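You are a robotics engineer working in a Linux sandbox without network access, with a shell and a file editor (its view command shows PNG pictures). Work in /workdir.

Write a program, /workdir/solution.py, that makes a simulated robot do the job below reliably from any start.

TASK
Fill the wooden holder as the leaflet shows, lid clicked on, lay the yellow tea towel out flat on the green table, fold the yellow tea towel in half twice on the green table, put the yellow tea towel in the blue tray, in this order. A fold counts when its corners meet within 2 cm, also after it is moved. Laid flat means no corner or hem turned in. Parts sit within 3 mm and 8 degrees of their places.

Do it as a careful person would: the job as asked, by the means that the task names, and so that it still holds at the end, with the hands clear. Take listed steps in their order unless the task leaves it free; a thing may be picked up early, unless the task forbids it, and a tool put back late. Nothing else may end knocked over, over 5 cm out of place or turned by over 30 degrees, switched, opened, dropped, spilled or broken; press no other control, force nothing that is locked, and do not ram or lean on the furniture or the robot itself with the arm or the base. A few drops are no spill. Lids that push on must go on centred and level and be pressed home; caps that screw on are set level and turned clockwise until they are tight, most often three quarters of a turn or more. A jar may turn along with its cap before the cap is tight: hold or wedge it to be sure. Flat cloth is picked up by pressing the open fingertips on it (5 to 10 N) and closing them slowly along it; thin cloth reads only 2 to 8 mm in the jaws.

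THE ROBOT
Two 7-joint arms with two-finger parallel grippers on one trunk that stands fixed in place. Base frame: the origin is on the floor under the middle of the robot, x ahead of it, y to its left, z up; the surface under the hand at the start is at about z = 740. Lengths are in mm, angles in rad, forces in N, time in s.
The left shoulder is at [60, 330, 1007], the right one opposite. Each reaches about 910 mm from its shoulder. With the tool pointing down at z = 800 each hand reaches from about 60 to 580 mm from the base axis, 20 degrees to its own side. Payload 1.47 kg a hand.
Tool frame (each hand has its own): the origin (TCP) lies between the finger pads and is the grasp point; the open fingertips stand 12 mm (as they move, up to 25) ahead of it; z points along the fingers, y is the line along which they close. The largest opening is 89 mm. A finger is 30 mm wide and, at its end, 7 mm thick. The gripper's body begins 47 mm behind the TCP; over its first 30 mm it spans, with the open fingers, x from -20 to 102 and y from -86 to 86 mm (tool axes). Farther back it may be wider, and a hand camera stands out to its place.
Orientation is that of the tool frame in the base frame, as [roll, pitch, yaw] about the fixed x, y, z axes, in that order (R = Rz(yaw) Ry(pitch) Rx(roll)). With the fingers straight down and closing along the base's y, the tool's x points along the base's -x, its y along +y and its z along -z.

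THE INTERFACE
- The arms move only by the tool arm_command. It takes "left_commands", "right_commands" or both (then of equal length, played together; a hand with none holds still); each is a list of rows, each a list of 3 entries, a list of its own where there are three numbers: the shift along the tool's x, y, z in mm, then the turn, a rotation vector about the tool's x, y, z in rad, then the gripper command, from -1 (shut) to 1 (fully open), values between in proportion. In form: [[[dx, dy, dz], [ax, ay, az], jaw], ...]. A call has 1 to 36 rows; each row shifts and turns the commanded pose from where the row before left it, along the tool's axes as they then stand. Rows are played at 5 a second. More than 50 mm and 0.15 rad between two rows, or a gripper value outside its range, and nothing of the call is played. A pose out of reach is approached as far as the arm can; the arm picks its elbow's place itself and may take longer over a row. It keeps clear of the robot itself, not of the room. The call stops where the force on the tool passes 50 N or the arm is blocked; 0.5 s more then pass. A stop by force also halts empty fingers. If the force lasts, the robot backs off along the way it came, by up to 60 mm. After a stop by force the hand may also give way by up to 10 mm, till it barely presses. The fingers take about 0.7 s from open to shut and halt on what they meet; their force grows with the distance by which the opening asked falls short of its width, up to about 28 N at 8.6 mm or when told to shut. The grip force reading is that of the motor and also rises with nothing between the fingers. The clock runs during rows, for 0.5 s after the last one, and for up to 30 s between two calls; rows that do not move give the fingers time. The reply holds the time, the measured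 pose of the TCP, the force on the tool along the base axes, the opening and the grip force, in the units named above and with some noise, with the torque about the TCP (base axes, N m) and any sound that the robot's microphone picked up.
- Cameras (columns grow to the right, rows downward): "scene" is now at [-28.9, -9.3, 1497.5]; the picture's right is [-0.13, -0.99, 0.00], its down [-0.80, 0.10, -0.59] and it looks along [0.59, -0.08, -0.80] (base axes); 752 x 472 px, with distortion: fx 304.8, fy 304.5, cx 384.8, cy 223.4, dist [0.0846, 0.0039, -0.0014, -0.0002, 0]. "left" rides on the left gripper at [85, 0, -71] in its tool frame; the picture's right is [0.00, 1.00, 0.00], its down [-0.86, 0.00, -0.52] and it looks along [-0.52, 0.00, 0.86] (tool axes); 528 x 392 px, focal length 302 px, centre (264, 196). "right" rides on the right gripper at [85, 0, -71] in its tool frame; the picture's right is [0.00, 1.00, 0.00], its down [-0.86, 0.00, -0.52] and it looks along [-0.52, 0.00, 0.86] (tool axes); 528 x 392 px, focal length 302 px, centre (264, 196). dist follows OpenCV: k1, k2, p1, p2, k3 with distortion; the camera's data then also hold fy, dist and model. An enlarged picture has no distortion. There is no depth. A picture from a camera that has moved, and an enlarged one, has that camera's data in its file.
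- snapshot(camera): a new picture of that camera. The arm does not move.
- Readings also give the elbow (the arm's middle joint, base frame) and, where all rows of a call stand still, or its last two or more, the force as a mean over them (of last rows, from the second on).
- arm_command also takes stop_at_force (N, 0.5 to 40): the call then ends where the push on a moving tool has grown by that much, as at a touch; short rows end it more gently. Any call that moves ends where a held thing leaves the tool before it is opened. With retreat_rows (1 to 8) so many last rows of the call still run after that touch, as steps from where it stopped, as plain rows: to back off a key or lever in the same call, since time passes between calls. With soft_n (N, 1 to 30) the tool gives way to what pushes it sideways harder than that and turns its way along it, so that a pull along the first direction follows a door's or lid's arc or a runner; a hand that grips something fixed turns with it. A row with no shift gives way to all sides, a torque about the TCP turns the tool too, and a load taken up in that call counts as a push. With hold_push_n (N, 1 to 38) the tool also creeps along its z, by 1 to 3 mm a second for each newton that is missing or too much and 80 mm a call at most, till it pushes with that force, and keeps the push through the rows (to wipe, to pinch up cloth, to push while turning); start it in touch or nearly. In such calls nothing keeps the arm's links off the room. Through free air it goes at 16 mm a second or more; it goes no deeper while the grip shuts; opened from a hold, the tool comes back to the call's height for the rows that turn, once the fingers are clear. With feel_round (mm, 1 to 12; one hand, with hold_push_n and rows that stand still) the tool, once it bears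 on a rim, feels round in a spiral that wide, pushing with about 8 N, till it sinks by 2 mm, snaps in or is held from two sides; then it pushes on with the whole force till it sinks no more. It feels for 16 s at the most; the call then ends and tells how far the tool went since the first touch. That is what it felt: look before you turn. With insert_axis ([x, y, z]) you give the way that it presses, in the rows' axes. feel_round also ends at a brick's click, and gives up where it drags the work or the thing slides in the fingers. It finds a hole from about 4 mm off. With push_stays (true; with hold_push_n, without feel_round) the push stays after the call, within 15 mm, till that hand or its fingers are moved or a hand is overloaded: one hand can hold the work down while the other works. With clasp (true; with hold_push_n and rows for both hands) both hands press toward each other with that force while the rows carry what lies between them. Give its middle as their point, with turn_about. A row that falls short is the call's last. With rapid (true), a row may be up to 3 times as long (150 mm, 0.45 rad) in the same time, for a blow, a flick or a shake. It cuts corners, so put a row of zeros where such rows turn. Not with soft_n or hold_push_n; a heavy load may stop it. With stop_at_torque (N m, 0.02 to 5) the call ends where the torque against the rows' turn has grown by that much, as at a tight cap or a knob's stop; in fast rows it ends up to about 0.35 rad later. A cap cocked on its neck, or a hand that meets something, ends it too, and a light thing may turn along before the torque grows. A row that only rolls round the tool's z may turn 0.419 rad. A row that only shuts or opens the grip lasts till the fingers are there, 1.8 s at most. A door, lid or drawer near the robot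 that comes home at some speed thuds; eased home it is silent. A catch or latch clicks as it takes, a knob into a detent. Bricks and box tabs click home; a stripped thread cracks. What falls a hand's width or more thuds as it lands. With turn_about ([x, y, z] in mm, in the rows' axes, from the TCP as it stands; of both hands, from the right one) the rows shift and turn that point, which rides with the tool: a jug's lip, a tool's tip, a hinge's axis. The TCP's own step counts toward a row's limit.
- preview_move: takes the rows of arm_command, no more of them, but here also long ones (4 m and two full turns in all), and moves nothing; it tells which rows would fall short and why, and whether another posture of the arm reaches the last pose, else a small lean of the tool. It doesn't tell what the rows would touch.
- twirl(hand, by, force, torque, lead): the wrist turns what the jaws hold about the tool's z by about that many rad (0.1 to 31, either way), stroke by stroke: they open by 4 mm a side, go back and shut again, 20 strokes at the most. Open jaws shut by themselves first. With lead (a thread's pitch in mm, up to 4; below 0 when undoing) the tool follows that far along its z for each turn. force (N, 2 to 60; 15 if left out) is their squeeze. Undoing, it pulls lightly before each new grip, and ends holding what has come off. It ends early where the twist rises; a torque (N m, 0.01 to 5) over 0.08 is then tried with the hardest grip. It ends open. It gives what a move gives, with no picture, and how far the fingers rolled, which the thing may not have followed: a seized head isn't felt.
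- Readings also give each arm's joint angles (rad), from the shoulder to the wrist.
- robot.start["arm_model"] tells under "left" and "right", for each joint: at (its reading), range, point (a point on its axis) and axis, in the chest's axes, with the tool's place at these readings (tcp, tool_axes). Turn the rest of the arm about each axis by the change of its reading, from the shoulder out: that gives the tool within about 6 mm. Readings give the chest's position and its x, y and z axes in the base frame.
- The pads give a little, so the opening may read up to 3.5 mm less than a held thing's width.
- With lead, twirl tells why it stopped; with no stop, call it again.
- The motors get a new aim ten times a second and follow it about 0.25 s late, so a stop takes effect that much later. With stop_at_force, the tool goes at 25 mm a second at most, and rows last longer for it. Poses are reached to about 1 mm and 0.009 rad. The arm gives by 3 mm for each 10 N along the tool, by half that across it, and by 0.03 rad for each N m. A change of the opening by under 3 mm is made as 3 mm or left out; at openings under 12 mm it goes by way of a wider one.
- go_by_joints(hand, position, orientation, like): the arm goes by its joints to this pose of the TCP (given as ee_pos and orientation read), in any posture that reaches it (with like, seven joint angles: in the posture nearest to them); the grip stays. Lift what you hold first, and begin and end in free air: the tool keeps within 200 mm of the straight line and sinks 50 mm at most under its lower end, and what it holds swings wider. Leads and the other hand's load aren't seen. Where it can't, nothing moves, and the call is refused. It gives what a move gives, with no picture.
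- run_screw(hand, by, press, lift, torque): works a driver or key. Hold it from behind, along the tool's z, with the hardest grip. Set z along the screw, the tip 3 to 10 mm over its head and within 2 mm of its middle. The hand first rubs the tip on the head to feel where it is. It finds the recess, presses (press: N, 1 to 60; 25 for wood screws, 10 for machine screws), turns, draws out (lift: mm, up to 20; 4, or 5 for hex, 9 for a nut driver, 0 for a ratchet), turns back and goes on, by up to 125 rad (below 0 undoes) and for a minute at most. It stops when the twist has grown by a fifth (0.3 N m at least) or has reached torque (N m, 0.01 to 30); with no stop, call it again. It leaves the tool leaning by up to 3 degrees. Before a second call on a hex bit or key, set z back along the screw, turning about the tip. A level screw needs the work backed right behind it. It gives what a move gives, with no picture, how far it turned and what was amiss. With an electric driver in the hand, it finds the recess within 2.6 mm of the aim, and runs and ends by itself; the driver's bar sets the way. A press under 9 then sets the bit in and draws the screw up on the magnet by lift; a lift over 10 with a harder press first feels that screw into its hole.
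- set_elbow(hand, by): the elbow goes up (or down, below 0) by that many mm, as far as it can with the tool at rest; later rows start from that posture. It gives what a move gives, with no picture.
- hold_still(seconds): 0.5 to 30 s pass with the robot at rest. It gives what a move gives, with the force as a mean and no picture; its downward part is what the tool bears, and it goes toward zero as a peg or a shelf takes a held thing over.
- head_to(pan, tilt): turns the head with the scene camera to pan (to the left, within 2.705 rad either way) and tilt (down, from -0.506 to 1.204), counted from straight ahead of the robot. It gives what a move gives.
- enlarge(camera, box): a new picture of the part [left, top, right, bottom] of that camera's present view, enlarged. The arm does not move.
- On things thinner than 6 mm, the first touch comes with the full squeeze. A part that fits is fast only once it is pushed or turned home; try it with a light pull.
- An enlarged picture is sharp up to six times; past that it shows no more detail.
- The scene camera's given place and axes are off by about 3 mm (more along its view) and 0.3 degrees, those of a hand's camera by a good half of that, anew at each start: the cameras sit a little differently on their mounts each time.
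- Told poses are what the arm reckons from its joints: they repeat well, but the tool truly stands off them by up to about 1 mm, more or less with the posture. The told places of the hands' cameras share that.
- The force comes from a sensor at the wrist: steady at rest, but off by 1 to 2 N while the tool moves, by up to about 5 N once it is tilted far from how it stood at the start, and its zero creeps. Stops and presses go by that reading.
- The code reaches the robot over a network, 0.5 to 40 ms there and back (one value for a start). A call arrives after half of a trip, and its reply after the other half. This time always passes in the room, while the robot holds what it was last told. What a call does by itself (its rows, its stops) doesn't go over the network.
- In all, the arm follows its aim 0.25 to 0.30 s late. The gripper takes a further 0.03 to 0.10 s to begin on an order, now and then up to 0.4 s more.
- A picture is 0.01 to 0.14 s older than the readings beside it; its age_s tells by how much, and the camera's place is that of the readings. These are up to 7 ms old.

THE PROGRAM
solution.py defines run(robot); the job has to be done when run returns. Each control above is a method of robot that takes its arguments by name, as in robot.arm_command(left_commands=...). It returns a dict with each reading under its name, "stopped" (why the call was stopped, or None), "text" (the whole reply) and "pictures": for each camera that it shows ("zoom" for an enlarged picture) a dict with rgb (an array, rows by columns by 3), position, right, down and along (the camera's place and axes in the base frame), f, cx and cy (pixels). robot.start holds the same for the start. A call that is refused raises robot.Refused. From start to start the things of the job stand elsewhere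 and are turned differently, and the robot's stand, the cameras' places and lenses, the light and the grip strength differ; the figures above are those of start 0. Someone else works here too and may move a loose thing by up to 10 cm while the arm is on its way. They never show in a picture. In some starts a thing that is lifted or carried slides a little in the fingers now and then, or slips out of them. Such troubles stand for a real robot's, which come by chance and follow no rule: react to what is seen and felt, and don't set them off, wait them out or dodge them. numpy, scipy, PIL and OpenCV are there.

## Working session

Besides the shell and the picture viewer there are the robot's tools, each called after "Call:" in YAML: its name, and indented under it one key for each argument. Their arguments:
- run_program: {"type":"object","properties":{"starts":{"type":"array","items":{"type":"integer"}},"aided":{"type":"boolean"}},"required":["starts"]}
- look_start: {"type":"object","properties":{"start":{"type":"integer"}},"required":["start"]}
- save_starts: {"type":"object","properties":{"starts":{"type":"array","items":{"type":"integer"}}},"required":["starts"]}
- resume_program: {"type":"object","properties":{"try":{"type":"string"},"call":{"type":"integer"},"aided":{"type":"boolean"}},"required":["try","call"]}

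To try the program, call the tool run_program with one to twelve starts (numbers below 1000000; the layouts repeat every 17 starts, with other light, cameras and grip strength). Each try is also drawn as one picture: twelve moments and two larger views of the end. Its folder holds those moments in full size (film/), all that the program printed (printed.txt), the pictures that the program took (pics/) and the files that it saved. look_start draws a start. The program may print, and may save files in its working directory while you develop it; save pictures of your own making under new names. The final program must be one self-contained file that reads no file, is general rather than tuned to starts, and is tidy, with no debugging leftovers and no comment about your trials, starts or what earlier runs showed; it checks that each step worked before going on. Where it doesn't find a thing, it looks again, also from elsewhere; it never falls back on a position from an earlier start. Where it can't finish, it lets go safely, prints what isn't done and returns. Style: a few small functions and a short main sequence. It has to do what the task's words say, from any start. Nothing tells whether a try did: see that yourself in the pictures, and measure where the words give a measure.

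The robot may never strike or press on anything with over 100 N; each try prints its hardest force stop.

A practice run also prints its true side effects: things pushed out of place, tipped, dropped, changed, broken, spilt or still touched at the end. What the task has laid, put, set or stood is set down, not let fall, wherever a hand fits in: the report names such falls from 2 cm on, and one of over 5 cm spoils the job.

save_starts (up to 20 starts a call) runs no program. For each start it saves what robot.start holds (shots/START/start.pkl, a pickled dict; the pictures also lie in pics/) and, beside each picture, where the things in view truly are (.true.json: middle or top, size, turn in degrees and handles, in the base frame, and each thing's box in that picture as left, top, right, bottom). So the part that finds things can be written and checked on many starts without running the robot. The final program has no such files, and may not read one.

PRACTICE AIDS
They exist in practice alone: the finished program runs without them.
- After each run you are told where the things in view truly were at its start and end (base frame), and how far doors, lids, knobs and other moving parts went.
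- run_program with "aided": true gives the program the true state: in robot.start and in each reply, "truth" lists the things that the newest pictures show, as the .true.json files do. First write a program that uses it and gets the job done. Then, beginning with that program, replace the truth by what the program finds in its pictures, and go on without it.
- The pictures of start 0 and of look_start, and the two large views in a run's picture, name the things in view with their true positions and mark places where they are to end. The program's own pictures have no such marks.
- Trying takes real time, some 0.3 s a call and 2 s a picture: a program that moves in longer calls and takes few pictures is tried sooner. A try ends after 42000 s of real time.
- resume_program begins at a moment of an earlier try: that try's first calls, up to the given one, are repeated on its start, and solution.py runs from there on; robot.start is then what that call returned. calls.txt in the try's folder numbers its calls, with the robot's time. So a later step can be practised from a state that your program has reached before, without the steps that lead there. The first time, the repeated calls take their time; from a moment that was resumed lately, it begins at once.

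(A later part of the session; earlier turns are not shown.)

```bash
cd /workdir; cat dev/towel.py
```

```text
# ---------------------------------------------------------------- handling the towel

RNG = np.random.default_rng()
TRY = dict(force=8, until=14, gap2=78, in2=35, nod=0.4, lift=52)
TRAY = np.array([299.0, 229.0])
HIGH = 470  # held at this height, the towel hangs free


def pinch_pose(hand, xy, turns, gap, least_pitch=0.0, later=0.0):
    """The effort and the hand's pose with the fingertips down at xy, at the easiest of these headings.

    The wrist must have room to turn on by `later`.
    """
    ahead, choices = bearing(hand, xy), []
    for turn, penalty in turns:
        twist = wrap(turn - ahead)
        way, most = heading(turn) * np.sign(np.cos(twist)), max(abs(twist), abs(twist + later))
        for pitch in np.arange(least_pitch, 0.66 * (most < 2.55), 0.05):
            place = at_height(xy + 12 * np.sin(pitch) * way, TABLE + 15 * np.sin(pitch))
            p = tips_at(pose(xy, 0, ahead + twist, pitch * way), place, gap)
            if in_reach(hand, raised(p, 50)):
                choices.append((pitch * (4 if np.cos(twist) > 0 else 8) + penalty + 0.3 * most, p))
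                break
    return min(choices, key=lambda choice: choice[0], default=(np.inf, None))


def along(line, leeway=0):
    """The hand's headings for a ridge along the line, or askew by so many steps, each with its penalty."""
    return [(line + flip + skew, abs(skew)) for flip in (0, np.pi) for skew in np.arange(-leeway, leeway + 1) * np.pi / 12]


@dataclass
class Spot:
    """A place for a pinch."""
    xy: np.ndarray
    outward: float  # heading of the ridge that the fingers make, toward the towel's edge
    gap: float
    quality: float = 1.0


def spot_inside(corner):
    """The pinch for a place of the outline. Heaped cloth seems to reach farther from the head than it does."""
    true = corner.quality > TRUE_CORNER
    inset = 31 if true else 36 + 20 * max(np.cos(corner.outward - angle_of(corner.xy)), 0)
    return Spot(corner.xy - inset * heading(corner.outward), corner.outward, 46 if true else 56, corner.quality)


def spot_on_hem(hem, end, distance):
    """The pinch with the ridge along a hem, so far from its first (0) or last (1) point and facing that end."""
    k = len(hem.points) - 1 - distance if end else distance
    way = angle_of(np.diff(hem.points[max(k - 22, 0):k + 23][[0, -1]], axis=0)[0])
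    return Spot(hem.points[k] + 30 * heading(way + np.pi / 2), way + np.pi * (not end), 40)


@dataclass
class Hold:
    """A way to take the towel."""
    worth: float
    spots: dict
    poses: dict = None  # for a hem: the hands' poses, to pinch it at once
    cornered: tuple = ()  # the hands that hold a true corner
    same_face: bool = False  # whether the hem is laid down with the same face up, and so not turned over


def passing_room(spots):
    """How far to its own side the nearer hand stays from the other arm; below zero where the arms cross."""
    near, far = sorted(spots, key=lambda hand: spots[hand].xy[0])
    return SIDE[near] * turned(spots[near].xy - SHOULDER[far], -bearing(far, spots[far].xy))[1]


def giving_way(hand, xy, other):
    """The lean of a hand that makes room for the other arm, which reaches past it."""
    crowding = np.clip(2 - SIDE[hand] * (xy[1] - other[1]) / 100, 0, 1) * np.clip((other[0] - xy[0]) / 100, 0, 1)
    return 0.6 * crowding * heading(bearing(hand, xy))


class Towel:
    """Spreads, folds and carries the towel."""

    def __init__(self, rig, table, holder):
        self.rig, self.table, self.front = rig, table, table[0][0]
        self.lane = placed(holder, prism(box(*HOLDER[:2]), 0, 0))[:, 1].min() - 70  # the left hand's way past the holder
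        self.grid = Map(table[0] - 40, table[1] + 40, 4)
        self.free, self.tray, self.missed = np.ones(self.grid.shape, bool), None, []
        self.twist = {}  # for each hand that holds cloth: its heading less that of the way out from the other hand

    def observe(self, tag="observe"):
        """The towel as the head sees it with the empty hands out of the way."""
        rig, (low, high) = self.rig, self.table
        for hand in SIDE:
            rig.park(hand)
        whole = rig.view("scene")
        cloth = Cloth(whole, low - [0, 40], high + [0, 40], 2.5)
        if cloth.area < 5000:
            raise Trouble("the towel is nowhere to be seen")
        self.update_map(whole, cloth)
        frame = cloth.frame()
        close = rig.close_view("scene", whole, at_height(frame.mean(0) + 1.15 * (frame - frame.mean(0)), TABLE))
        cloth = self.cloth_in(close, frame.min(0) - 40, frame.max(0) + 40)
        towel_note(tag, close, cloth)
        return cloth

    def update_map(self, view, cloth):
        """Notes where the table is free, and where the tray stands. What the towel hides stays as it was."""
        grid, (low, high), colour = self.grid, self.table, colours(view)
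        bare = ndimage.distance_transform_edt(cloth.grid.value(cloth.mask, grid.xy) < 0.5) > 3
        self.free[bare] = grid.layer(view, colour["green"], TABLE)[bare] > 0.5
        inside = np.minimum(grid.xy - low, high - grid.xy).min(-1)
        free = self.free | (inside < 10)
        self.clear = (ndimage.distance_transform_edt(free) - ndimage.distance_transform_edt(~free)) * grid.cell
        self.room = np.minimum(self.clear, inside)
        blue = largest_patch(ndimage.binary_opening(grid.layer(view, colour["blue"], TABLE + 22) > 0.5))
        if blue.sum() * grid.cell ** 2 > 0.85 * TRAY.prod():
            frame = cv2.boxPoints(cv2.minAreaRect(np.float32(grid.xy[blue]))).astype(float)
            self.tray = frame.mean(0), angle_of(max(frame[1] - frame[0], frame[2] - frame[1], key=np.linalg.norm))
        if self.tray:
            self.clear = np.maximum(self.clear, self.depth_in_tray(grid.xy) - 12)

    def depth_in_tray(self, points):
        middle, turn = self.tray
        return (TRAY / 2 - abs(turned(points - middle, -turn))).min(-1)

    def cloth_in(self, view, low, high):
        return Cloth(view, np.maximum(low, [self.front - 4, -np.inf]), high)

    def place_for(self, length, width, turns=np.radians(np.arange(-20, 21, 4)), aside=None):
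        """Middle and heading of a free place near the table's front, with the length running away from the robot."""
        middles = Map((self.front + length / 2, -250), (self.front + length / 2 + 90, 250), 5).xy.reshape(-1, 2)
        points = np.stack(np.meshgrid(np.linspace(-0.5, 0.5, 17) * length, np.linspace(-0.5, 0.5, 13) * width), -1)
        choices = []
        for turn in turns:
            clear = self.grid.value(self.room, middles[:, None] + turned(points.reshape(-1, 2), turn)).min(1)
            score = np.minimum(clear, 25) + 0.15 * np.minimum(clear, 50) - 0.2 * middles[:, 0] - 20 * abs(turn)
            score -= 0.03 * abs(middles[:, 1] + 200 * turn) if aside is None else 0.06 * abs(middles[:, 1] - aside)
            for hand, side in SIDE.items():
                end = middles + turned([length / 2 - 28, side * (width / 2 - 24)], turn)
                score -= 0.5 * np.maximum(np.linalg.norm(end - SHOULDER[hand], axis=1) - 860, 0)
            choices.append((score.max(), middles[score.argmax()], turn, clear[score.argmax()]))
        note("place", *max(choices, key=lambda choice: choice[0])[1:])
        return max(choices, key=lambda choice: choice[0])[1:3]

    # -- holding

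    def holding(self, hand, xy, z, outward, lean=(0, 0)):
        """The pose at which the held place is there, with its outer side turned that way."""
        now, ahead = self.rig.pose(hand)[3], bearing(hand, xy)
        turn = now + wrap(outward + self.twist[hand] - now)
        p = upright(hand, xy, TABLE + z + 25, ahead + np.clip(turn - ahead, -2.6, 2.6), lean)
        return tips_at(p, at_height(xy, TABLE + z), 0)

    def tips(self, hand):
        return placed(self.rig.pose(hand), [0, 0, -finger_reach(0)]) - [0, 0, TABLE]

    def holds(self, hand):
        return self.rig.width(hand) > 0.5

    def carry(self, goals, step=25, **options):
        """Moves hands that hold cloth, and checks that they still do."""
        stopped = self.rig.move(goals, step=step, **options)
        if not all(map(self.holds, self.twist)):
            note("LOST", [self.rig.width(hand) for hand in self.twist], self.rig.state["stopped"])
            raise Lost
        if stopped and "stop_at_force" not in options:
            note("stopped", str(self.rig.state["stopped"])[:200])

    def edge(self):
        """How the two hands stand: the middle's x, y and height, the heading from right to left, the spacing."""
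        left, right = self.tips("left"), self.tips("right")
        line = np.pi / 2 + wrap(angle_of(left - right) - np.pi / 2)
        return np.array([*(left + right) / 2, line, np.linalg.norm(left - right)])

    def sweep(self, edges, step=25, tilts=None, nod=0.0, **options):
        """Takes the two hands through a list of edges. The fingers tilt toward each other, and nod toward the robot."""
        stops, goals = [self.edge()], {hand: [] for hand in SIDE}
        for edge in np.array(edges, float):
            count = 1 + int(np.linalg.norm((edge - stops[-1]) * [1, 1, 1, 300, 0]) / 75)
            stops += list(np.linspace(stops[-1], edge, count + 1)[1:])
        for (k, (x, y, z, line, spacing)), (hand, side) in product(enumerate(stops[1:], 1), SIDE.items()):
            own, other = [x, y] + side * spacing / 2 * np.outer([1, -1], heading(line))
            if tilts:
                lean = tilts[hand] * unit(other - own) + nod * k / (len(stops) - 1) * heading(line + np.pi / 2)
            else:
                lean = giving_way(hand, own, other) + np.clip((245 - spacing) / 150, 0, 0.4) * unit(other - own)
            goals[hand].append(self.holding(hand, own, z, line + (side - 1) * np.pi / 2, lean))
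        self.carry(goals, step, **options)

    def touch(self, poses, gap):
        """Sets the fingertips on the cloth."""
        rig = self.rig
        for hand, p in poses.items():
            rig.move({hand: raised(p, 30)}, gap=gap, step=25, rest=1)
            if np.linalg.norm(rig.pose(hand)[:2] - p[:2]) > 10:
                note("NOT REACHED", hand, rig.pose(hand) - p, rig.state["text"][-200:])
                raise Lost
            rig.move({hand: raised(p, -8)}, step=5, stop_at_force=4)
        if any(rig.pose(hand)[2] > p[2] + 18 for hand, p in poses.items()):
            note("NOT DOWN", [rig.pose(hand)[2] - p[2] for hand, p in poses.items()])
            raise Lost

    def rub(self, hands, start, end, force, drift=(0, 0)):
        """Takes pressing fingertips from one gap to another; the hands go `drift` far as a finger opens by 1."""
        rig = self.rig
        steps = [(np.r_[np.multiply(drift, (gap - start) / 2), finger_reach(gap) - finger_reach(start), 0, 0, 0], gap)
                 for gap in [*np.linspace(start, end, 10), end]]
        rig.play({hand: [(rig.pose(hand) + shift, gap) for shift, gap in steps] for hand in hands}, hold_push_n=force)

    def gather(self, outwards, gap, until=0, drift=(0, 0)):
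        """Closes fingertips that touch the cloth along it. From the gap `until` on they shut clear of the table."""
        rig = self.rig
        self.rub(outwards, gap, until, TRY["force"], drift)
        if until:
            rig.move({hand: raised(rig.pose(hand), 6) for hand in outwards})
            rig.move({hand: rig.pose(hand) for hand in outwards}, gap=0, rest=1)
        w = [rig.width(hand) for hand in outwards]
        rig.move({hand: raised(rig.pose(hand), 16) for hand in outwards}, step=8)
        held = all(self.holds(hand) and rig.width(hand) < 25 for hand in outwards)
        note("PINCHED", "+".join(outwards), gap, until, TRY["force"], "ok" if held else "EMPTY", w, [rig.width(hand) for hand in outwards], *[rig.pose(hand)[3:] for hand in outwards])
        self.twist.update({hand: rig.pose(hand)[3] - outward for hand, outward in outwards.items()})
        if not held:
            self.release(gap, outwards)
            raise Lost

    def release(self, gap=50, hands=SIDE):
        """Opens the fingers that hold cloth and lifts them off it."""
        rig, hands = self.rig, [hand for hand in hands if self.twist.pop(hand, None) is not None]
        if hands:
            note("   release at", [self.tips(hand) for hand in hands])
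            rig.move({hand: rig.pose(hand) for hand in hands}, gap=gap, rest=2)
            rig.move({hand: raised(rig.pose(hand), 60) for hand in hands}, step=30)

    def put_down(self):
        """After a mishap, lets whatever is still held sink onto the free middle of the table."""
        self.release(hands=[hand for hand in self.twist if not self.holds(hand)])
        if any(self.tips(hand)[2] > 60 or self.tips(hand)[0] < self.front for hand in self.twist):
            for hand in SIDE.keys() - self.twist.keys():
                self.rig.park(hand)
            y, ways = self.place_for(*TOWEL)[0][1], {}
            for hand in self.twist:
                own = y + 110 * SIDE[hand] * (len(self.twist) - 1)
                stops = [(self.tips(hand)[:2], 480), ((self.front + 300, own), 480), ((self.front + 150, own), 30)]
                ways[hand] = [self.holding(hand, xy, z, SIDE[hand] * np.pi / 2) for xy, z in stops]
            self.rig.move(ways, step=25)
        self.release()

    # -- spreading

    def hindrance(self, spot, p):
        """What speaks against a pinch: things or the table's edge by the fingers, and misses at that place."""
        fingers = spot.xy + np.outer([-1, 0, 1], (spot.gap / 2 + 4) * heading(p[3] + np.pi / 2))
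        cramped = self.grid.value(self.clear, fingers).min() < 13 or fingers[:, 0].min() < self.front + 6
        return 60 * cramped + 15 * sum(np.linalg.norm(spot.xy - xy) < 30 for xy in self.missed)

    def plan(self, hand, spot):
        """The effort and the pose of a pinch from which the hand can turn the ridge to its own side."""
        true = spot.quality > TRUE_CORNER
        effort, p = pinch_pose(hand, spot.xy, along(spot.outward, 1 if true else 3), spot.gap,
                               later=true * wrap(SIDE[hand] * np.pi / 2 - spot.outward))
        return (effort, p) if p is None else (effort + self.hindrance(spot, p), p)

    def loose_holds(self, cloth, chance):
        """Ways to take any places of the outline: far apart, and best of all a true corner for the left hand."""
        depth = ndimage.distance_transform_edt(cloth.mask) * cloth.grid.cell
        spots = [spot for spot in map(spot_inside, cloth.places()) if cloth.grid.value(depth, spot.xy[None])[0] > 12]
        worth = {(hand, k): 0.7 * np.tanh(3 * spot.quality) - 0.15 * self.plan(hand, spot)[0] + chance * RNG.random()
                 for hand in SIDE for k, spot in enumerate(spots)}
        for (hand, k), value in worth.items():
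            yield Hold(value - 2.5, {hand: spots[k]})
        for (i, a), (j, b) in permutations(enumerate(spots), 2):
            pair, apart = {"left": a, "right": b}, np.linalg.norm(a.xy - b.xy)
            if apart > 185 and passing_room(pair) > 40:
                value = 1.5 * (a.quality > TRUE_CORNER) + 0.003 * min(apart, 330) + 0.004 * min(passing_room(pair), 160)
                yield Hold(value + worth["left", i] + worth["right", j] - 1.4, pair)

    def hem_poses(self, spots):
        """The effort and the poses for two pinches on a hem, with the hands' cameras on the same side."""
        (near, far), room = sorted(spots, key=lambda hand: spots[hand].xy[0]), passing_room(spots)
        pitch = 0.4 * (spots[far].xy[0] - spots[near].xy[0] > 130 and room < 230)
        later, choices = wrap(np.pi / 2 - angle_of(spots["left"].xy - spots["right"].xy)), [(np.inf, None)]
        for flip in (0, np.pi) if room > 110 else ():
            plans = {hand: pinch_pose(hand, spot.xy, [(spot.outward + flip + np.pi * (hand == "left"), flip / 8)],
                                      spot.gap, pitch * (hand == near), later) for hand, spot in spots.items()}
            if all(p is not None for _, p in plans.values()):
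                effort = sum(effort + self.hindrance(spots[hand], p) for hand, (effort, p) in plans.items())
                choices.append((effort, {hand: plans[hand][1] for hand in (near, far)}))
        return min(choices, key=lambda choice: choice[0])

    def hem_holds(self, hem, chance):
        """Ways to take a hem: best of all by true corners, the left one first, and without turning it over."""
        length, luck = len(hem.points), chance * RNG.random()
        for same_face, span in product((True, False), (300, 260, 225, 190)):
            ends = {"left": int(same_face), "right": int(not same_face)}
            first = "right" if hem.cornered[ends["right"]] > hem.cornered[ends["left"]] else "left"
            second, span = OTHER[first], min(span, length - (24 if hem.cornered[ends[OTHER[first]]] else 8))
            spots = {first: spot_on_hem(hem, ends[first], 24), second: spot_on_hem(hem, ends[second], length - span)}
            effort, poses = self.hem_poses(spots)
            if span > 172 and poses:
                cornered = [hand for hand in SIDE if hem.cornered[ends[hand]] and (hand == first or length - span < 30)]
                faces_away = same_face and hem.points[-1, 1] - hem.points[0, 1] > 0.75 * length  # as it was let go
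                worth = ("left" in cornered) * (3 + 2.5 * same_face) + 1.5 * ("right" in cornered) - 3.5 * faces_away
                yield Hold(worth + span / 130 - 0.15 * effort + luck, spots, poses, cornered, same_face)

    def choose_hold(self, cloth, chance):
        holds = [*self.loose_holds(cloth, chance), *(hold for hem in cloth.hems() for hold in self.hem_holds(hem, 3 * chance))]
        hold = max(holds, key=lambda hold: hold.worth, default=None)
        if hold is None or hold.worth == -np.inf:
            raise Trouble("the towel is out of reach")
        hold_note(hold)
        return hold

    def pinch_hem(self, hold):
        for hand, p in hold.poses.items():
            self.rig.move({hand: [upright(hand, p, TABLE + 140, p[3], p[4:]), raised(p, 40)]}, gap=hold.spots[hand].gap)
        self.missed += [spot.xy for spot in hold.spots.values()]
        self.touch(hold.poses, hold.spots["left"].gap)
        self.gather({hand: spot.outward for hand, spot in hold.spots.items()}, hold.spots["left"].gap)

    def pinch_spots(self, spots):
        """Pinches up places of the towel, the nearer one first."""
        for hand in sorted(spots, key=lambda hand: spots[hand].xy[0]):
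            spot = spots[hand]
            p, outward = self.plan(hand, spot)[1], spot.outward
            self.rig.move({hand: upright(hand, p, TABLE + 140, p[3])}, gap=spot.gap)
            self.missed.append(spot.xy)
            self.touch({hand: p}, spot.gap)
            self.gather({hand: outward}, spot.gap)
            self.missed.pop()
            if spot.quality < TRUE_CORNER:
                self.twist[hand], outward = -1.3 * SIDE[hand], SIDE[hand] * np.pi / 2
            if len(self.twist) < len(spots):
                lean = giving_way(hand, spot.xy, spots[OTHER[hand]].xy) - [0, 0.2 * SIDE[hand]]
                self.carry({hand: self.holding(hand, spot.xy, 22, outward, lean)})

    def hang(self, stretch):
        """Lifts the towel, and pulls it taut between the hands if need be; tells how far it hangs down."""
        x, y, _, line, spacing = self.edge()
        spacing, high = max(spacing - 8, 180 * stretch), [self.front + 130, min(self.lane - 140, -40), HIGH, np.pi / 2]
        self.sweep([[x, y, 200, line, spacing], [*high, spacing]], 30, rest=3)
        if stretch:
            self.sweep([[*high, 540]], 5, stop_at_force=2.5)
            self.sweep([[*high, self.edge()[4] - 6]])
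        view, drops = self.rig.view("scene"), np.arange(100, HIGH, 5)
        points = np.stack(np.broadcast_arrays(high[0], high[1] + np.arange(-150, 151, 10), TABLE + HIGH - drops[:, None]), -1)
        seen = (sample(colours(view)["yellow"], view.pixels(points)) > 0.5).sum(1) > 1
        towel_peek(self.rig, "stretched", self.edge()[4], drops[seen].max(initial=100), view=view)
        return drops[seen].max(initial=100)

    def lay_forward(self, middle, turn, length, tilts=None, nod=0.0):
        """Draws what hangs from the hands over the table's front edge, so that it comes to lie behind them."""
        line, spacing, ahead = turn + np.pi / 2, self.edge()[4], heading(turn)
        start, end = middle - (middle[0] - self.front + 70) / ahead[0] * ahead, middle + (length / 2 - 28) * ahead
        tips = end + turned(box(110, spacing + 50), turn)
        low = 16 if self.grid.value(self.room, tips).min() > 0 else 42
        self.sweep([[*start, min(length + 30, HIGH), line, spacing], [*start, length / 2, line, spacing]], 30, tilts, rest=2)
        self.sweep([[*(end - 60 * ahead), low + 30, line, spacing], [*end, low, line, spacing]], 20, tilts, nod)

    def smooth(self, places, turn):
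        """Strokes the cloth back from where it was let go, so that the hem unrolls, and forward again."""
        rig, ahead = self.rig, heading(turn)
        poses = {hand: pinch_pose(hand, xy - 60 * ahead, [(bearing(hand, xy), 0)], 20)[1] for hand, xy in places.items()}
        poses = {hand: p for hand, p in poses.items() if p is not None and self.grid.value(self.room, p[None, :2])[0] > 22}
        note("SMOOTH", list(poses))
        if poses:
            rig.move({hand: raised(p, 50) for hand, p in poses.items()}, gap=20)
            self.touch(poses, 20)
            rig.move({hand: [rig.pose(hand) + np.r_[way * ahead, 0, 0, 0, 0] for way in (-60, 5)] for hand in poses},
                     step=12, hold_push_n=4)
            rig.move({hand: raised(rig.pose(hand), 40) for hand in poses})

    def open_out(self, hold):
        """Lifts the towel and lays it out: in its place if held by a short hem, else handy for the next hold."""
        self.pinch_hem(hold) if hold.poses else self.pinch_spots(hold.spots)
        self.missed.clear()
        if len(self.twist) == 1:
            hand, = self.twist
            self.carry({hand: self.holding(hand, self.tips(hand)[:2], 200, SIDE[hand] * np.pi / 2)})
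            return self.put_down()
        drop = self.hang(stretch=not hold.poses)
        spacing, last = self.edge()[4], hold.same_face and len(hold.cornered) == 2 and drop > 350
        if hold.poses and "left" in hold.cornered:
            length, lane, turn = (TOWEL[0], 85, -0.12) if drop > 350 else (TOWEL[1], 5, -0.25)
        else:
            length, lane, turn = min(drop + 70, TOWEL[0]), 140, 0
        left = np.array([self.front + 300, min(lane, self.lane)])
        middle = left + turned([length / 2 - 262, -spacing / 2], turn)
        if last:
            middle, turn = self.place_for(*TOWEL)
        self.lay_forward(middle, turn, length)
        places = {hand: self.tips(hand)[:2] for hand in hold.cornered if hold.same_face}
        self.release(50)
        if last:
            towel_close(self.rig, "released", middle + 130 * heading(turn))
        self.smooth(places, turn)

    def spread(self):
        """Works from any place to a corner and along the hems to a short one, and by that lays the towel out flat."""
        for attempt in range(30):
            cloth = self.observe()
            if cloth.is_folded(0):
                return cloth
            if TAP.t > TRY.get("limit", 1e9):
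                break
            try:
                self.open_out(self.choose_hold(cloth, min(0.04 * attempt, 0.6)))
            except Lost:
                self.put_down()
        raise Trouble("the towel does not lie flat")

    # -- folding

    def aim(self, hand, side, p):
        """Finds the middle of a side again with the hand's camera, and corrects the pose p for it."""
        if p is None:
            note("NOT IN REACH")
            raise Lost
        above = upright(hand, p, TABLE + 280, p[3])
        self.rig.move({hand: above - np.r_[200 * above[4:], 0, 0, 0, 0]}, gap=FULL_GAP, rest=1)
        view = self.rig.view(hand)
        xy = self.cloth_in(view, side.xy - 290, side.xy + 290).middle_of(side)
        note("side", hand, side.xy, None if xy is None else xy - side.xy, side.outward, *towel_state())
        keep("side", view, xy=side.xy, outward=side.outward, truth=TAP.truth.get("yellow tea towel"))
        if xy is None:
            note("NOT THERE")
            raise Lost
        return p + np.r_[xy - side.xy, 0, 0, 0, 0]

    def pinch_ridge(self, sides, gap, until):
        """Pinches up a ridge across the towel, by the very middles of two sides at once."""
        poses = {}
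        for hand, side, inset, pitch in sides:
            p = pinch_pose(hand, side.xy - inset * heading(side.outward), along(side.outward), gap, pitch)[1]
            poses[hand] = self.aim(hand, side, p)
            self.rig.move({hand: raised(poses[hand], 40)}, gap=gap, step=30)
        self.touch(poses, gap)
        self.gather({hand: side.outward for hand, side, _, _ in sides}, gap, until)

    def halves(self, hand):
        """How far the towel reaches to either side of the ridge, as that hand's camera sees it."""
        view, steps = self.rig.view(hand), np.arange(50, 170, 0.5)
        rows = np.stack(np.broadcast_arrays(np.arange(-12, 13, 3)[:, None], np.multiply.outer([1, -1], steps)[:, None]), -1)
        points = at_height(self.tips(hand)[:2] + turned(rows, self.edge()[3]), TABLE + 2)
        covered = sample(colours(view)["green"], view.pixels(points)) < 0.5
        keep("halves", view, points=points)
        return np.median(steps[covered.argmin(-1)], axis=1)

    def halve(self, cloth):
        """The first fold. It is laid a little askew, so that the arms can pass each other for the second."""
        _, right, _, left = cloth.sides()
        self.pinch_ridge([("left", left, 26, 0), ("right", right, 26, 0)], 36, 0)
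        x, y, _, line, spacing = self.edge()
        self.sweep([[x, y, TOWEL[0] / 2 + 30, line, spacing]], 15, rest=2)
        towel_peek(self.rig, "draped", spacing)
        place = self.place_for(TOWEL[0] / 2, TOWEL[1], (-0.2, 0.2))
        self.lay_forward(*place, TOWEL[0] / 2)
        self.release(30)

    def quarter(self, cloth):
        """The second fold, across the first."""
        hems, _, crease, _ = cloth.sides()
        near = "left" if hems.xy[1] > crease.xy[1] else "right"
        self.pinch_ridge([(near, hems, TRY["in2"], 0.25), (OTHER[near], crease, 26, 0)], TRY["gap2"], TRY["until"])
        (x, y, _, line, spacing), tilts = self.edge(), {near: 0.25, OTHER[near]: 0.0}
        self.sweep([[x, y, 34, line, spacing]], 8, tilts)
        ridge_note(self, near, near)
        self.sweep([[x, y, 175, line, spacing]], 15, tilts)
        self.sweep([[x - 50, y, 190, np.pi / 2, spacing]], 20, tilts, rest=2)
        towel_peek(self.rig, "draped", spacing)
        middle, turn = self.place_for(TOWEL[1] / 2 + 40, TOWEL[0] / 2, [0], self.tray[0][1] + 300)
        self.lay_forward(middle, turn, TOWEL[1] / 2, tilts, TRY["nod"])
        towel_peek(self.rig, "folded", spacing, self.rig.width("left"), self.rig.width("right"))
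        self.release(30)

    # -- putting it away

    def put_away(self, cloth):
        """Slides the folded towel up to the tray, gathers all its layers and draws it in, with the crease ahead."""
        rig, hand, gap, crease, (tray, turn) = self.rig, "right", 78, cloth.sides()[2], self.tray
        note("tray", tray, turn, TAP.truth.get("tray"))
        outward = wrap(turn, np.pi) - np.pi / 2
        way, swing = heading(outward), wrap(outward - crease.outward)
        p = pinch_pose(hand, crease.xy - 54 * heading(crease.outward), [(crease.outward + np.pi / 2, 0)], gap)[1]
        self.touch({hand: self.aim(hand, crease, p)}, gap)
        p = rig.pose(hand)
        rig.move({hand: [pose(tray - short * way, p[2], p[3] + swing) for short in (255, 190)]}, step=12, hold_push_n=4)
        towel_close(self.rig, "turned", tray - 190 * way)
        self.gather({hand: outward}, gap, TRY["until"], way)
        towel_close(self.rig, "gathered", tray - 190 * way)
        self.carry({hand: [self.holding(hand, tray - short * way, z, outward)
                           for short, z in [(190, TRY["lift"]), (52, TRY["lift"]), (5, 20)]]}, 12)
        towel_close(self.rig, "in the tray", tray)
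        rig.move({hand: raised(rig.pose(hand), -26)}, step=4, stop_at_force=2)
        self.rub([hand], rig.width(hand), gap, 3, way)
        self.release(gap)

    def tidy(self):
        """Spreads the towel, folds it twice and puts it away, going on each time from what is seen of it."""
        cloth, stage = self.spread(), 0
        for attempt in range(8):
            note("STAGE", stage)
            try:
                (self.halve, self.quarter, self.put_away)[stage](cloth)
                stage += 1
            except Lost:
                self.put_down()
            cloth = self.observe(("observe", "fold1", "fold2", "tray")[stage])
            if stage == 3:
                return
            if not cloth.is_folded(stage):
                cloth, stage = self.spread(), 0
        raise Trouble("the towel is not folded and in the tray")
```

```bash
cd /workdir; cat dev/base.py dev/cloth.py
```

```text
from dataclasses import dataclass
from itertools import permutations, product

import cv2
import numpy as np
from scipy import ndimage
from scipy.optimize import least_squares
from scipy.spatial.transform import Rotation

TABLE = 740.0
SHOULDER = {"left": np.array([60.0, 330.0]), "right": np.array([60.0, -330.0])}
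SIDE = {"left": 1, "right": -1}
OTHER = {"left": "right", "right": "left"}
FULL_GAP = 89.0


def finger_reach(gap):
    """How far the fingertips stand ahead of the TCP at this opening."""
    return np.interp(gap, [0, 15, 30, 50, 70, 89], [24.5, 25.2, 24.8, 22.9, 18.6, 12.3])


class Trouble(Exception):
    """A step cannot be finished."""


# ---------------------------------------------------------------- geometry

def unit(v):
    return np.asarray(v, float) / (np.linalg.norm(v) + 1e-9)


def heading(angle):
    return np.array([np.cos(angle), np.sin(angle)])


def angle_of(v):
    return np.arctan2(v[1], v[0])


def wrap(angle, period=2 * np.pi):
    return (angle + period / 2) % period - period / 2


def turned(points, angle):
    c, s = np.cos(angle), np.sin(angle)
    return np.asarray(points, float) @ np.array([[c, s], [-s, c]])


def at_height(points, z):
    points = np.asarray(points, float)
    return np.concatenate([points, np.broadcast_to(z, points.shape[:-1])[..., None]], -1)


def pose(xy, z, turn, lean=(0, 0)):
    """A hand pose: place, heading of the camera's side, and the fingers' lean from straight down."""
    return np.array([xy[0], xy[1], z, turn, lean[0], lean[1]], float)


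def frame(p):
    return (Rotation.from_rotvec([p[5], -p[4], 0]) * Rotation.from_euler("z", p[3])).as_matrix()


def pose_of(place, axes, near_turn):
    lean = -unit(axes[:2, 2]) * np.arccos(np.clip(axes[2, 2], -1, 1))
    turn = angle_of(Rotation.from_rotvec([-lean[1], lean[0], 0]).apply(axes[:, 0]))
    return pose(place, place[2], near_turn + wrap(turn - near_turn), lean)


def tool_axes(p):
    return frame(p) * [1, -1, -1]


def placed(p, points):
    return p[:3] + np.asarray(points, float) @ frame(p).T


def carried(p, old, new):
    """Where pose p comes to be when something fixed to it goes from pose old to pose new."""
    change = frame(new) @ frame(old).T
    return pose_of(new[:3] + change @ (p - old)[:3], change @ frame(p), p[3] + new[3] - old[3])


def raised(p, by):
    return p + [0, 0, by, 0, 0, 0]


def bearing(hand, xy):
    """The heading at which the wrist is in the middle of its range."""
    return angle_of(np.asarray(xy[:2]) - SHOULDER[hand])


def in_reach(hand, p, spare=15):
    """Whether the wrist is near enough to the shoulder at this pose."""
    fingers = tool_axes(p)[:, 2]
    flange = p[:3] - 247 * fingers - at_height(SHOULDER[hand], 1007)
    along = flange @ fingers
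    return np.hypot(along, np.linalg.norm(flange - along * fingers) - 76) < 645 - spare


def upright(hand, xy, z, turn=None, lean=(0, 0)):
    """A pose in reach, with the fingers as near to upright, or to the given lean, as may be."""
    outward = bearing(hand, xy)
    turn = outward if turn is None else outward + wrap(turn - outward)
    for stoop in np.arange(0, 1.0, 0.025):
        p = pose(xy, z, turn, lean + stoop * heading(outward))
        if in_reach(hand, p):
            break
    return p


def tips_at(p, place, gap):
    """The pose p shifted so that the fingertips are at the place."""
    return p + np.r_[place - placed(p, [0, 0, -finger_reach(gap)]), 0, 0, 0]


# ---------------------------------------------------------------- cameras

class View:
    """A picture with its camera."""

    def __init__(self, picture):
        self.rgb = picture["rgb"]
        self.eye = np.array(picture["position"], float)
        axes = np.array([picture["right"], picture["down"], picture["along"]], float)
        self.axes = Rotation.from_matrix(axes).as_matrix()
        self.focal = np.array([picture["f"], picture.get("fy", picture["f"])])
        self.centre = np.array([picture["cx"], picture["cy"]]) - 0.5
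        self.k1 = picture["dist"][0] if "dist" in picture else 0.0

    def pixels(self, points):
        local = (np.asarray(points, float) - self.eye) @ self.axes.T
        flat = local[..., :2] / np.maximum(local[..., 2:], 1.0)
        return self.centre + self.focal * flat * (1 + self.k1 * (flat ** 2).sum(-1, keepdims=True))

    def on_plane(self, pixels, z):
        flat = (np.asarray(pixels, float) - self.centre) / self.focal
        flat = flat / (1 + self.k1 * (flat ** 2).sum(-1, keepdims=True))
        rays = at_height(flat, 1.0) @ self.axes
        return self.eye[:2] + rays[..., :2] * (z - self.eye[2]) / rays[..., 2:]


# ---------------------------------------------------------------- the robot

class Rig:
    """The robot, moved by absolute poses and finger gaps."""

    def __init__(self, robot):
        self.robot = robot
        self.state = robot.start
        self.gap = {hand: FULL_GAP if self.width(hand) > 80 else 0.0 for hand in SIDE}
        self.sounds, self.parked = [], set()
        self.scene_error = np.zeros(3)

    def width(self, hand):
        return self.state[hand + "_grip_width"]

    def force(self, hand):
        return np.array(self.state[hand + "_contact_force"])

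    def pose(self, hand):
        place = self.state[hand + "_ee_pos"]
        axes = Rotation.from_euler("xyz", self.state[hand + "_orientation"]).as_matrix()
        wrist = bearing(hand, place) + SIDE[hand] * self.state[hand + "_joint angles"][6]
        return pose_of(place, axes * [1, -1, -1], wrist)

    def play(self, paths, **options):
        """Plays lists of (pose, gap), one entry a row; tells whether the robot stopped early."""
        rows = {}
        for hand, path in paths.items():
            last, rows[hand] = self.pose(hand), []
            for p, gap in path:
                axes = tool_axes(last)
                turn = Rotation.from_matrix(axes.T @ tool_axes(p)).as_rotvec()
                jaw = float(np.clip(2 * gap / FULL_GAP - 1, -1, 1))
                rows[hand].append([((p - last)[:3] @ axes).round(4).tolist(), turn.round(6).tolist(), jaw])
                last = p
        for first in range(0, len(path), 36):
            commands = {hand + "_commands": rows[hand][first:first + 36] for hand in rows}
            self.state = self.robot.arm_command(**commands, **options)
            self.parked -= set(paths)
            self.sounds += [line for line in self.state["text"].splitlines() if line.startswith("heard")]
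            self.gap.update({hand: paths[hand][first:first + 36][-1][1] for hand in paths})
            astray = max(np.linalg.norm((self.pose(hand) - paths[hand][first:first + 36][-1][0])[:3]) for hand in paths)
            if astray > 20 and not self.state["stopped"] and "hold_push_n" not in options:
                note("ASTRAY", astray, {h: self.pose(h) - paths[h][first:first + 36][-1][0] for h in paths}, self.state["text"].splitlines()[-1][:200])
            if self.state["stopped"] or astray > 25:
                return True
        return False

    def move(self, goals, gap=None, step=45.0, rest=0, **options):
        """Takes each hand in goals through its pose or list of poses, all hands in step."""
        legs = {hand: np.vstack([self.pose(hand), goal]) for hand, goal in goals.items()}
        paths = {hand: [] for hand in goals}
        for spans in zip(*(np.diff(leg, axis=0) for leg in legs.values())):
            count = max(max(np.linalg.norm(s[:3]) / step, (abs(s[3]) + np.linalg.norm(s[4:])) / 0.14) for s in spans)
            count = max(1, int(np.ceil(count)))
            for (hand, path), span in zip(paths.items(), spans):
                start = path[-1] if path else legs[hand][0]
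                path += [start + span * k / count for k in range(1, count + 1)]
        return self.play({hand: [(p, self.gap[hand] if gap is None else gap) for p in path + path[-1:] * rest]
                          for hand, path in paths.items()}, **options)

    def rise(self, hand, z=TABLE + 130):
        now = self.pose(hand)
        if now[2] < z - 5:
            self.move({hand: upright(hand, now, z, now[3])})

    def look(self, hand, xy, height):
        """The hand camera's view from above a place, with the fingers open."""
        self.rise(hand)
        self.move({hand: upright(hand, xy, TABLE + height)}, gap=FULL_GAP, rest=1)
        return self.view(hand)

    def park(self, hand):
        """Takes an empty hand out of the head's view of the table."""
        if hand in self.parked:
            return
        self.rise(hand)
        goal = pose((270, 540 * SIDE[hand]), 1020, 0.8 * SIDE[hand])
        for _ in range(2):
            try:
                self.state = self.robot.go_by_joints(
                    hand=hand, position=goal[:3].tolist(), like=[-0.8, -0.6, 0, 2.5, 0, 1.25, 0],
                    orientation=Rotation.from_matrix(tool_axes(goal)).as_euler("xyz").tolist())
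                break
            except self.robot.Refused:
                note("PARK refused")
                self.move({hand: [upright(hand, (400, 330 * SIDE[hand]), 1000), goal]})
        self.parked.add(hand)

    def corrected(self, camera, picture):
        view = View(picture)
        view.eye -= self.scene_error * (camera == "scene")
        return view

    def view(self, camera):
        return self.corrected(camera, self.robot.snapshot(camera=camera)["pictures"][camera])

    def close_view(self, camera, whole, points):
        """An enlarged picture that just holds the points; whole is a present view of that camera."""
        pixels = whole.pixels(points).reshape(-1, 2)
        size = np.array(whole.rgb.shape[1::-1])
        half = size / 2 * np.clip((np.ptp(pixels, axis=0) / size).max(), 1 / 6, 1)
        middle = np.clip((pixels.min(0) + pixels.max(0)) / 2, half, size - half)
        box = [int(round(v)) for v in (*(middle - half), *(middle + half))]
        return self.corrected(camera, self.robot.enlarge(camera=camera, box=box)["pictures"]["zoom"])


# ---------------------------------------------------------------- seeing the towel

TOWEL = (450.0, 315.0)
TRUE_CORNER = 0.35  # from this quality on, a pointed place is most likely a corner of the hems


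class Lost(Exception):
    """The towel is not in the fingers, or not where it should be."""


@dataclass
class Corner:
    xy: np.ndarray
    outward: float  # heading of its tip
    quality: float  # near 1 for a corner of the hems that lies flat and bare


@dataclass
class Hem:
    points: np.ndarray  # a millimetre apart, with the cloth on their left
    cornered: list  # whether the first point is a true corner, and whether the last is


def evenly(points):
    """Points a millimetre apart along a line."""
    run = np.r_[0, np.linalg.norm(np.diff(points, axis=0), axis=1).cumsum()]
    return np.column_stack([np.interp(np.arange(run[-1]), run, column) for column in points.T])


class Cloth:
    """What a picture shows of the towel, laid onto the table's level."""

    def __init__(self, view, low, high, cell=1.25):
        self.grid = grid = Map(low, high, cell)
        colour, (red, blue) = colours(view), tints(view)

        def layer(image):
            return grid.layer(view, image, TABLE + 1)

        yellow = ndimage.binary_opening(layer(colour["yellow"]) > 0.5, iterations=round(2.5 / cell))
        self.ground = layer(colour["green"] | colour["blue"]) > 0.5
        near_yellow = ndimage.distance_transform_edt(~yellow) * grid.cell < 13
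        cloth = (layer((red > -0.14) & (red < 0.5)) > 0.5) & near_yellow
        self.mask = ndimage.binary_fill_holes(largest_patch(ndimage.binary_opening(cloth, iterations=2)))
        self.area = self.mask.sum() * grid.cell ** 2
        self.green, self.blue = layer(colour["green"]) > 0.5, layer(colour["blue"]) > 0.5
        self.light = np.log(layer(view.rgb[..., 0]) + 6)
        along_x, along_y = np.gradient(ndimage.gaussian_filter(layer(blue), 1))
        self.weave = (along_x + 1j * along_y) ** 4 / (along_x ** 2 + along_y ** 2 + 1e-9)
        self.corners = self.find_corners() if self.area > 1000 and cell < 2 else []

    def outline(self):
        """Points around the towel, counterclockwise and a millimetre apart."""
        cells = max(cv2.findContours(np.uint8(self.mask), cv2.RETR_EXTERNAL, cv2.CHAIN_APPROX_NONE)[0], key=len)
        points = ndimage.gaussian_filter1d(self.grid.xy[cells[:, 0, 1], cells[:, 0, 0]], 1.5, axis=0, mode="wrap")
        return evenly(points[::int(np.sign(cv2.contourArea(np.float32(points), oriented=True)))])

    def find_corners(self):
        """The pointed places of the outline, the most corner-like first."""
        points = self.outline()
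        back, ahead = np.roll(points, 25, axis=0) - points, np.roll(points, -25, axis=0) - points
        depth = np.linalg.norm(back + ahead, axis=1) * self.grid.value(self.mask, points + (back + ahead) / 3)
        tips = np.flatnonzero((depth > 14) & (depth == ndimage.maximum_filter1d(depth, 41, mode="wrap")))
        return sorted((self.judge(np.roll(points, -tip, axis=0)) for tip in tips), key=lambda corner: -corner.quality)

    def judge(self, points):
        """Rates the first of the outline's points: straight hems at a right angle, square to the check, no creases."""
        hems = points[6:42], points[:-42:-1][5:]
        ways = [unit(hem[18:].mean(0) - hem[:18].mean(0)) for hem in hems]
        normals = np.array([turned(way, np.pi / 2) for way in ways])
        crooked = max(np.std(hem @ normal) for hem, normal in zip(hems, normals))
        skew, outward = np.arcsin(ways[0] @ ways[1]), angle_of(-ways[0] - ways[1])
        xy = np.linalg.lstsq(normals, [hem.mean(0) @ normal for hem, normal in zip(hems, normals)], rcond=None)[0]
        if np.linalg.norm(xy - points[0]) > 8:
            xy = points[0]
        inside = self.grid.filled(xy + np.array([[5, 5], [48, 5], [38, 38], [5, 48]]) @ ways) & self.mask
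        if inside.sum() < 100:
            return Corner(points[0], outward, 0.0)
        square = -(self.weave[inside].sum() * np.exp(-4j * outward)).real / abs(self.weave[inside]).sum()
        bare = self.grid.value(self.ground, xy + np.vstack([np.outer(np.arange(0, 40, 4), a) - 6 * b
                                                            for a, b in (ways, ways[::-1])])).mean()
        faults = [crooked / 1.0, skew / 0.35, (1 - square) / 0.5, self.light[inside].std() / 0.12, (1 - bare) / 0.3]
        corner = Corner(xy, outward, 1 / (1 + np.sum(np.square(faults))))
        corner.faults = np.array(faults)
        return corner

    def places(self):
        """The corners, and further places all along the outline."""
        points = self.outline()
        across = turned(np.roll(points, 15, axis=0) - np.roll(points, -15, axis=0), np.pi / 2)
        across *= np.sign(np.sum(across * (points - points.mean(0))))
        return self.corners + [Corner(xy, angle_of(way), 0.0) for xy, way in zip(points[::70], across[::70])]

    def frame(self):
        """The corners of the smallest rectangle around the towel."""
        return cv2.boxPoints(cv2.minAreaRect(np.float32(self.grid.xy[self.mask]))).astype(float)

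    def hems(self):
        """Stretches of the outline that are straight and run with the check."""
        points = self.outline()
        back, ahead = points - np.roll(points, 18, axis=0), np.roll(points, -18, axis=0) - points
        way, bend = angle_of((back + ahead).T), wrap(angle_of(ahead.T) - angle_of(back.T))
        inside = points + 26 * heading(way + np.pi / 2).T
        core = self.weave * ndimage.binary_erosion(self.mask, iterations=3)
        real, imaginary, weight = (self.grid.value(ndimage.gaussian_filter(layer, 15 / self.grid.cell), inside)
                                   for layer in (core.real, core.imag, abs(core)))
        even = (abs(bend) < 0.45) & (((real + 1j * imaginary) * np.exp(-4j * way)).real > 0.15 * weight)
        points, even = (np.roll(values, -abs(bend).argmax(), axis=0) for values in (points, even))
        hems = []
        for run, in ndimage.find_objects(ndimage.label(even)[0]):
            if run.stop - run.start > 150:
                ends = [self.corner_near(end) for end in points[run][[0, -1]]]
                line = np.vstack([ends[0].xy, points[run][::8], ends[1].xy])
                hems.append(Hem(evenly(line), [end.quality > TRUE_CORNER for end in ends]))
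        return hems

    def corner_near(self, xy):
        return next((corner for corner in self.corners if np.linalg.norm(corner.xy - xy) < 30), Corner(xy, 0.0, 0.0))

    def tips(self):
        """The outline's four outermost points in the order near left, near right, far right, far left."""
        frame, points = self.frame(), self.outline()
        ways = [unit(unit(frame[k] - frame[k - 1]) + unit(frame[k] - frame[k - 3])) for k in range(4)]
        ways.sort(key=lambda way: (angle_of(way) - np.pi / 2) % (2 * np.pi))
        return np.array([points[np.argmax(points @ way)] for way in ways])

    def lengths(self):
        """Lengths of the near, right, far and left side."""
        return np.linalg.norm(self.tips() - np.roll(self.tips(), -1, axis=0), axis=1)

    def sides(self):
        """The middles of the near, right, far and left side."""
        middles = (self.tips() + np.roll(self.tips(), -1, axis=0)) / 2
        return [Corner(xy, angle_of(xy - middles[k - 2]), 1.0) for k, xy in enumerate(middles)]

    def middle_of(self, side):
        """Where this picture shows the middle of the side; None if it is not near that place."""
        depth, along = turned(self.grid.xy[self.mask] - side.xy, -side.outward).T
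        hem = depth[abs(along) < 15].max(initial=-np.inf)
        if abs(hem) > 35:
            return None
        band = along[(depth < hem - 20) & (depth > hem - 70)]
        shift, length = band.mean(), np.sqrt(12) * band.std()
        note("   band", length, shift)
        if length > TOWEL[0] - 30:  # a long side's slack is in its far half, where it was let go
            shift -= np.sin(side.outward) * (458 - length) / 2
        return side.xy + turned([hem, shift], side.outward) if abs(shift) < 25 else None

    def is_folded(self, times):
        """Whether the towel has the outline that it should have after so many folds, with nothing turned in."""
        width, depth = [TOWEL[::-1], (TOWEL[1], TOWEL[0] / 2), (TOWEL[1] / 2, TOWEL[0] / 2)][times]
        over = self.lengths() - [width, depth] * 2
        if times == 0 and min(self.corner_near(tip).quality for tip in self.tips()) < 0.15:
            return False
        return over.min() > (-16, -20, -28)[times] and over.max() < (16, 16, 32)[times] and self.area > 0.94 * width * depth
```

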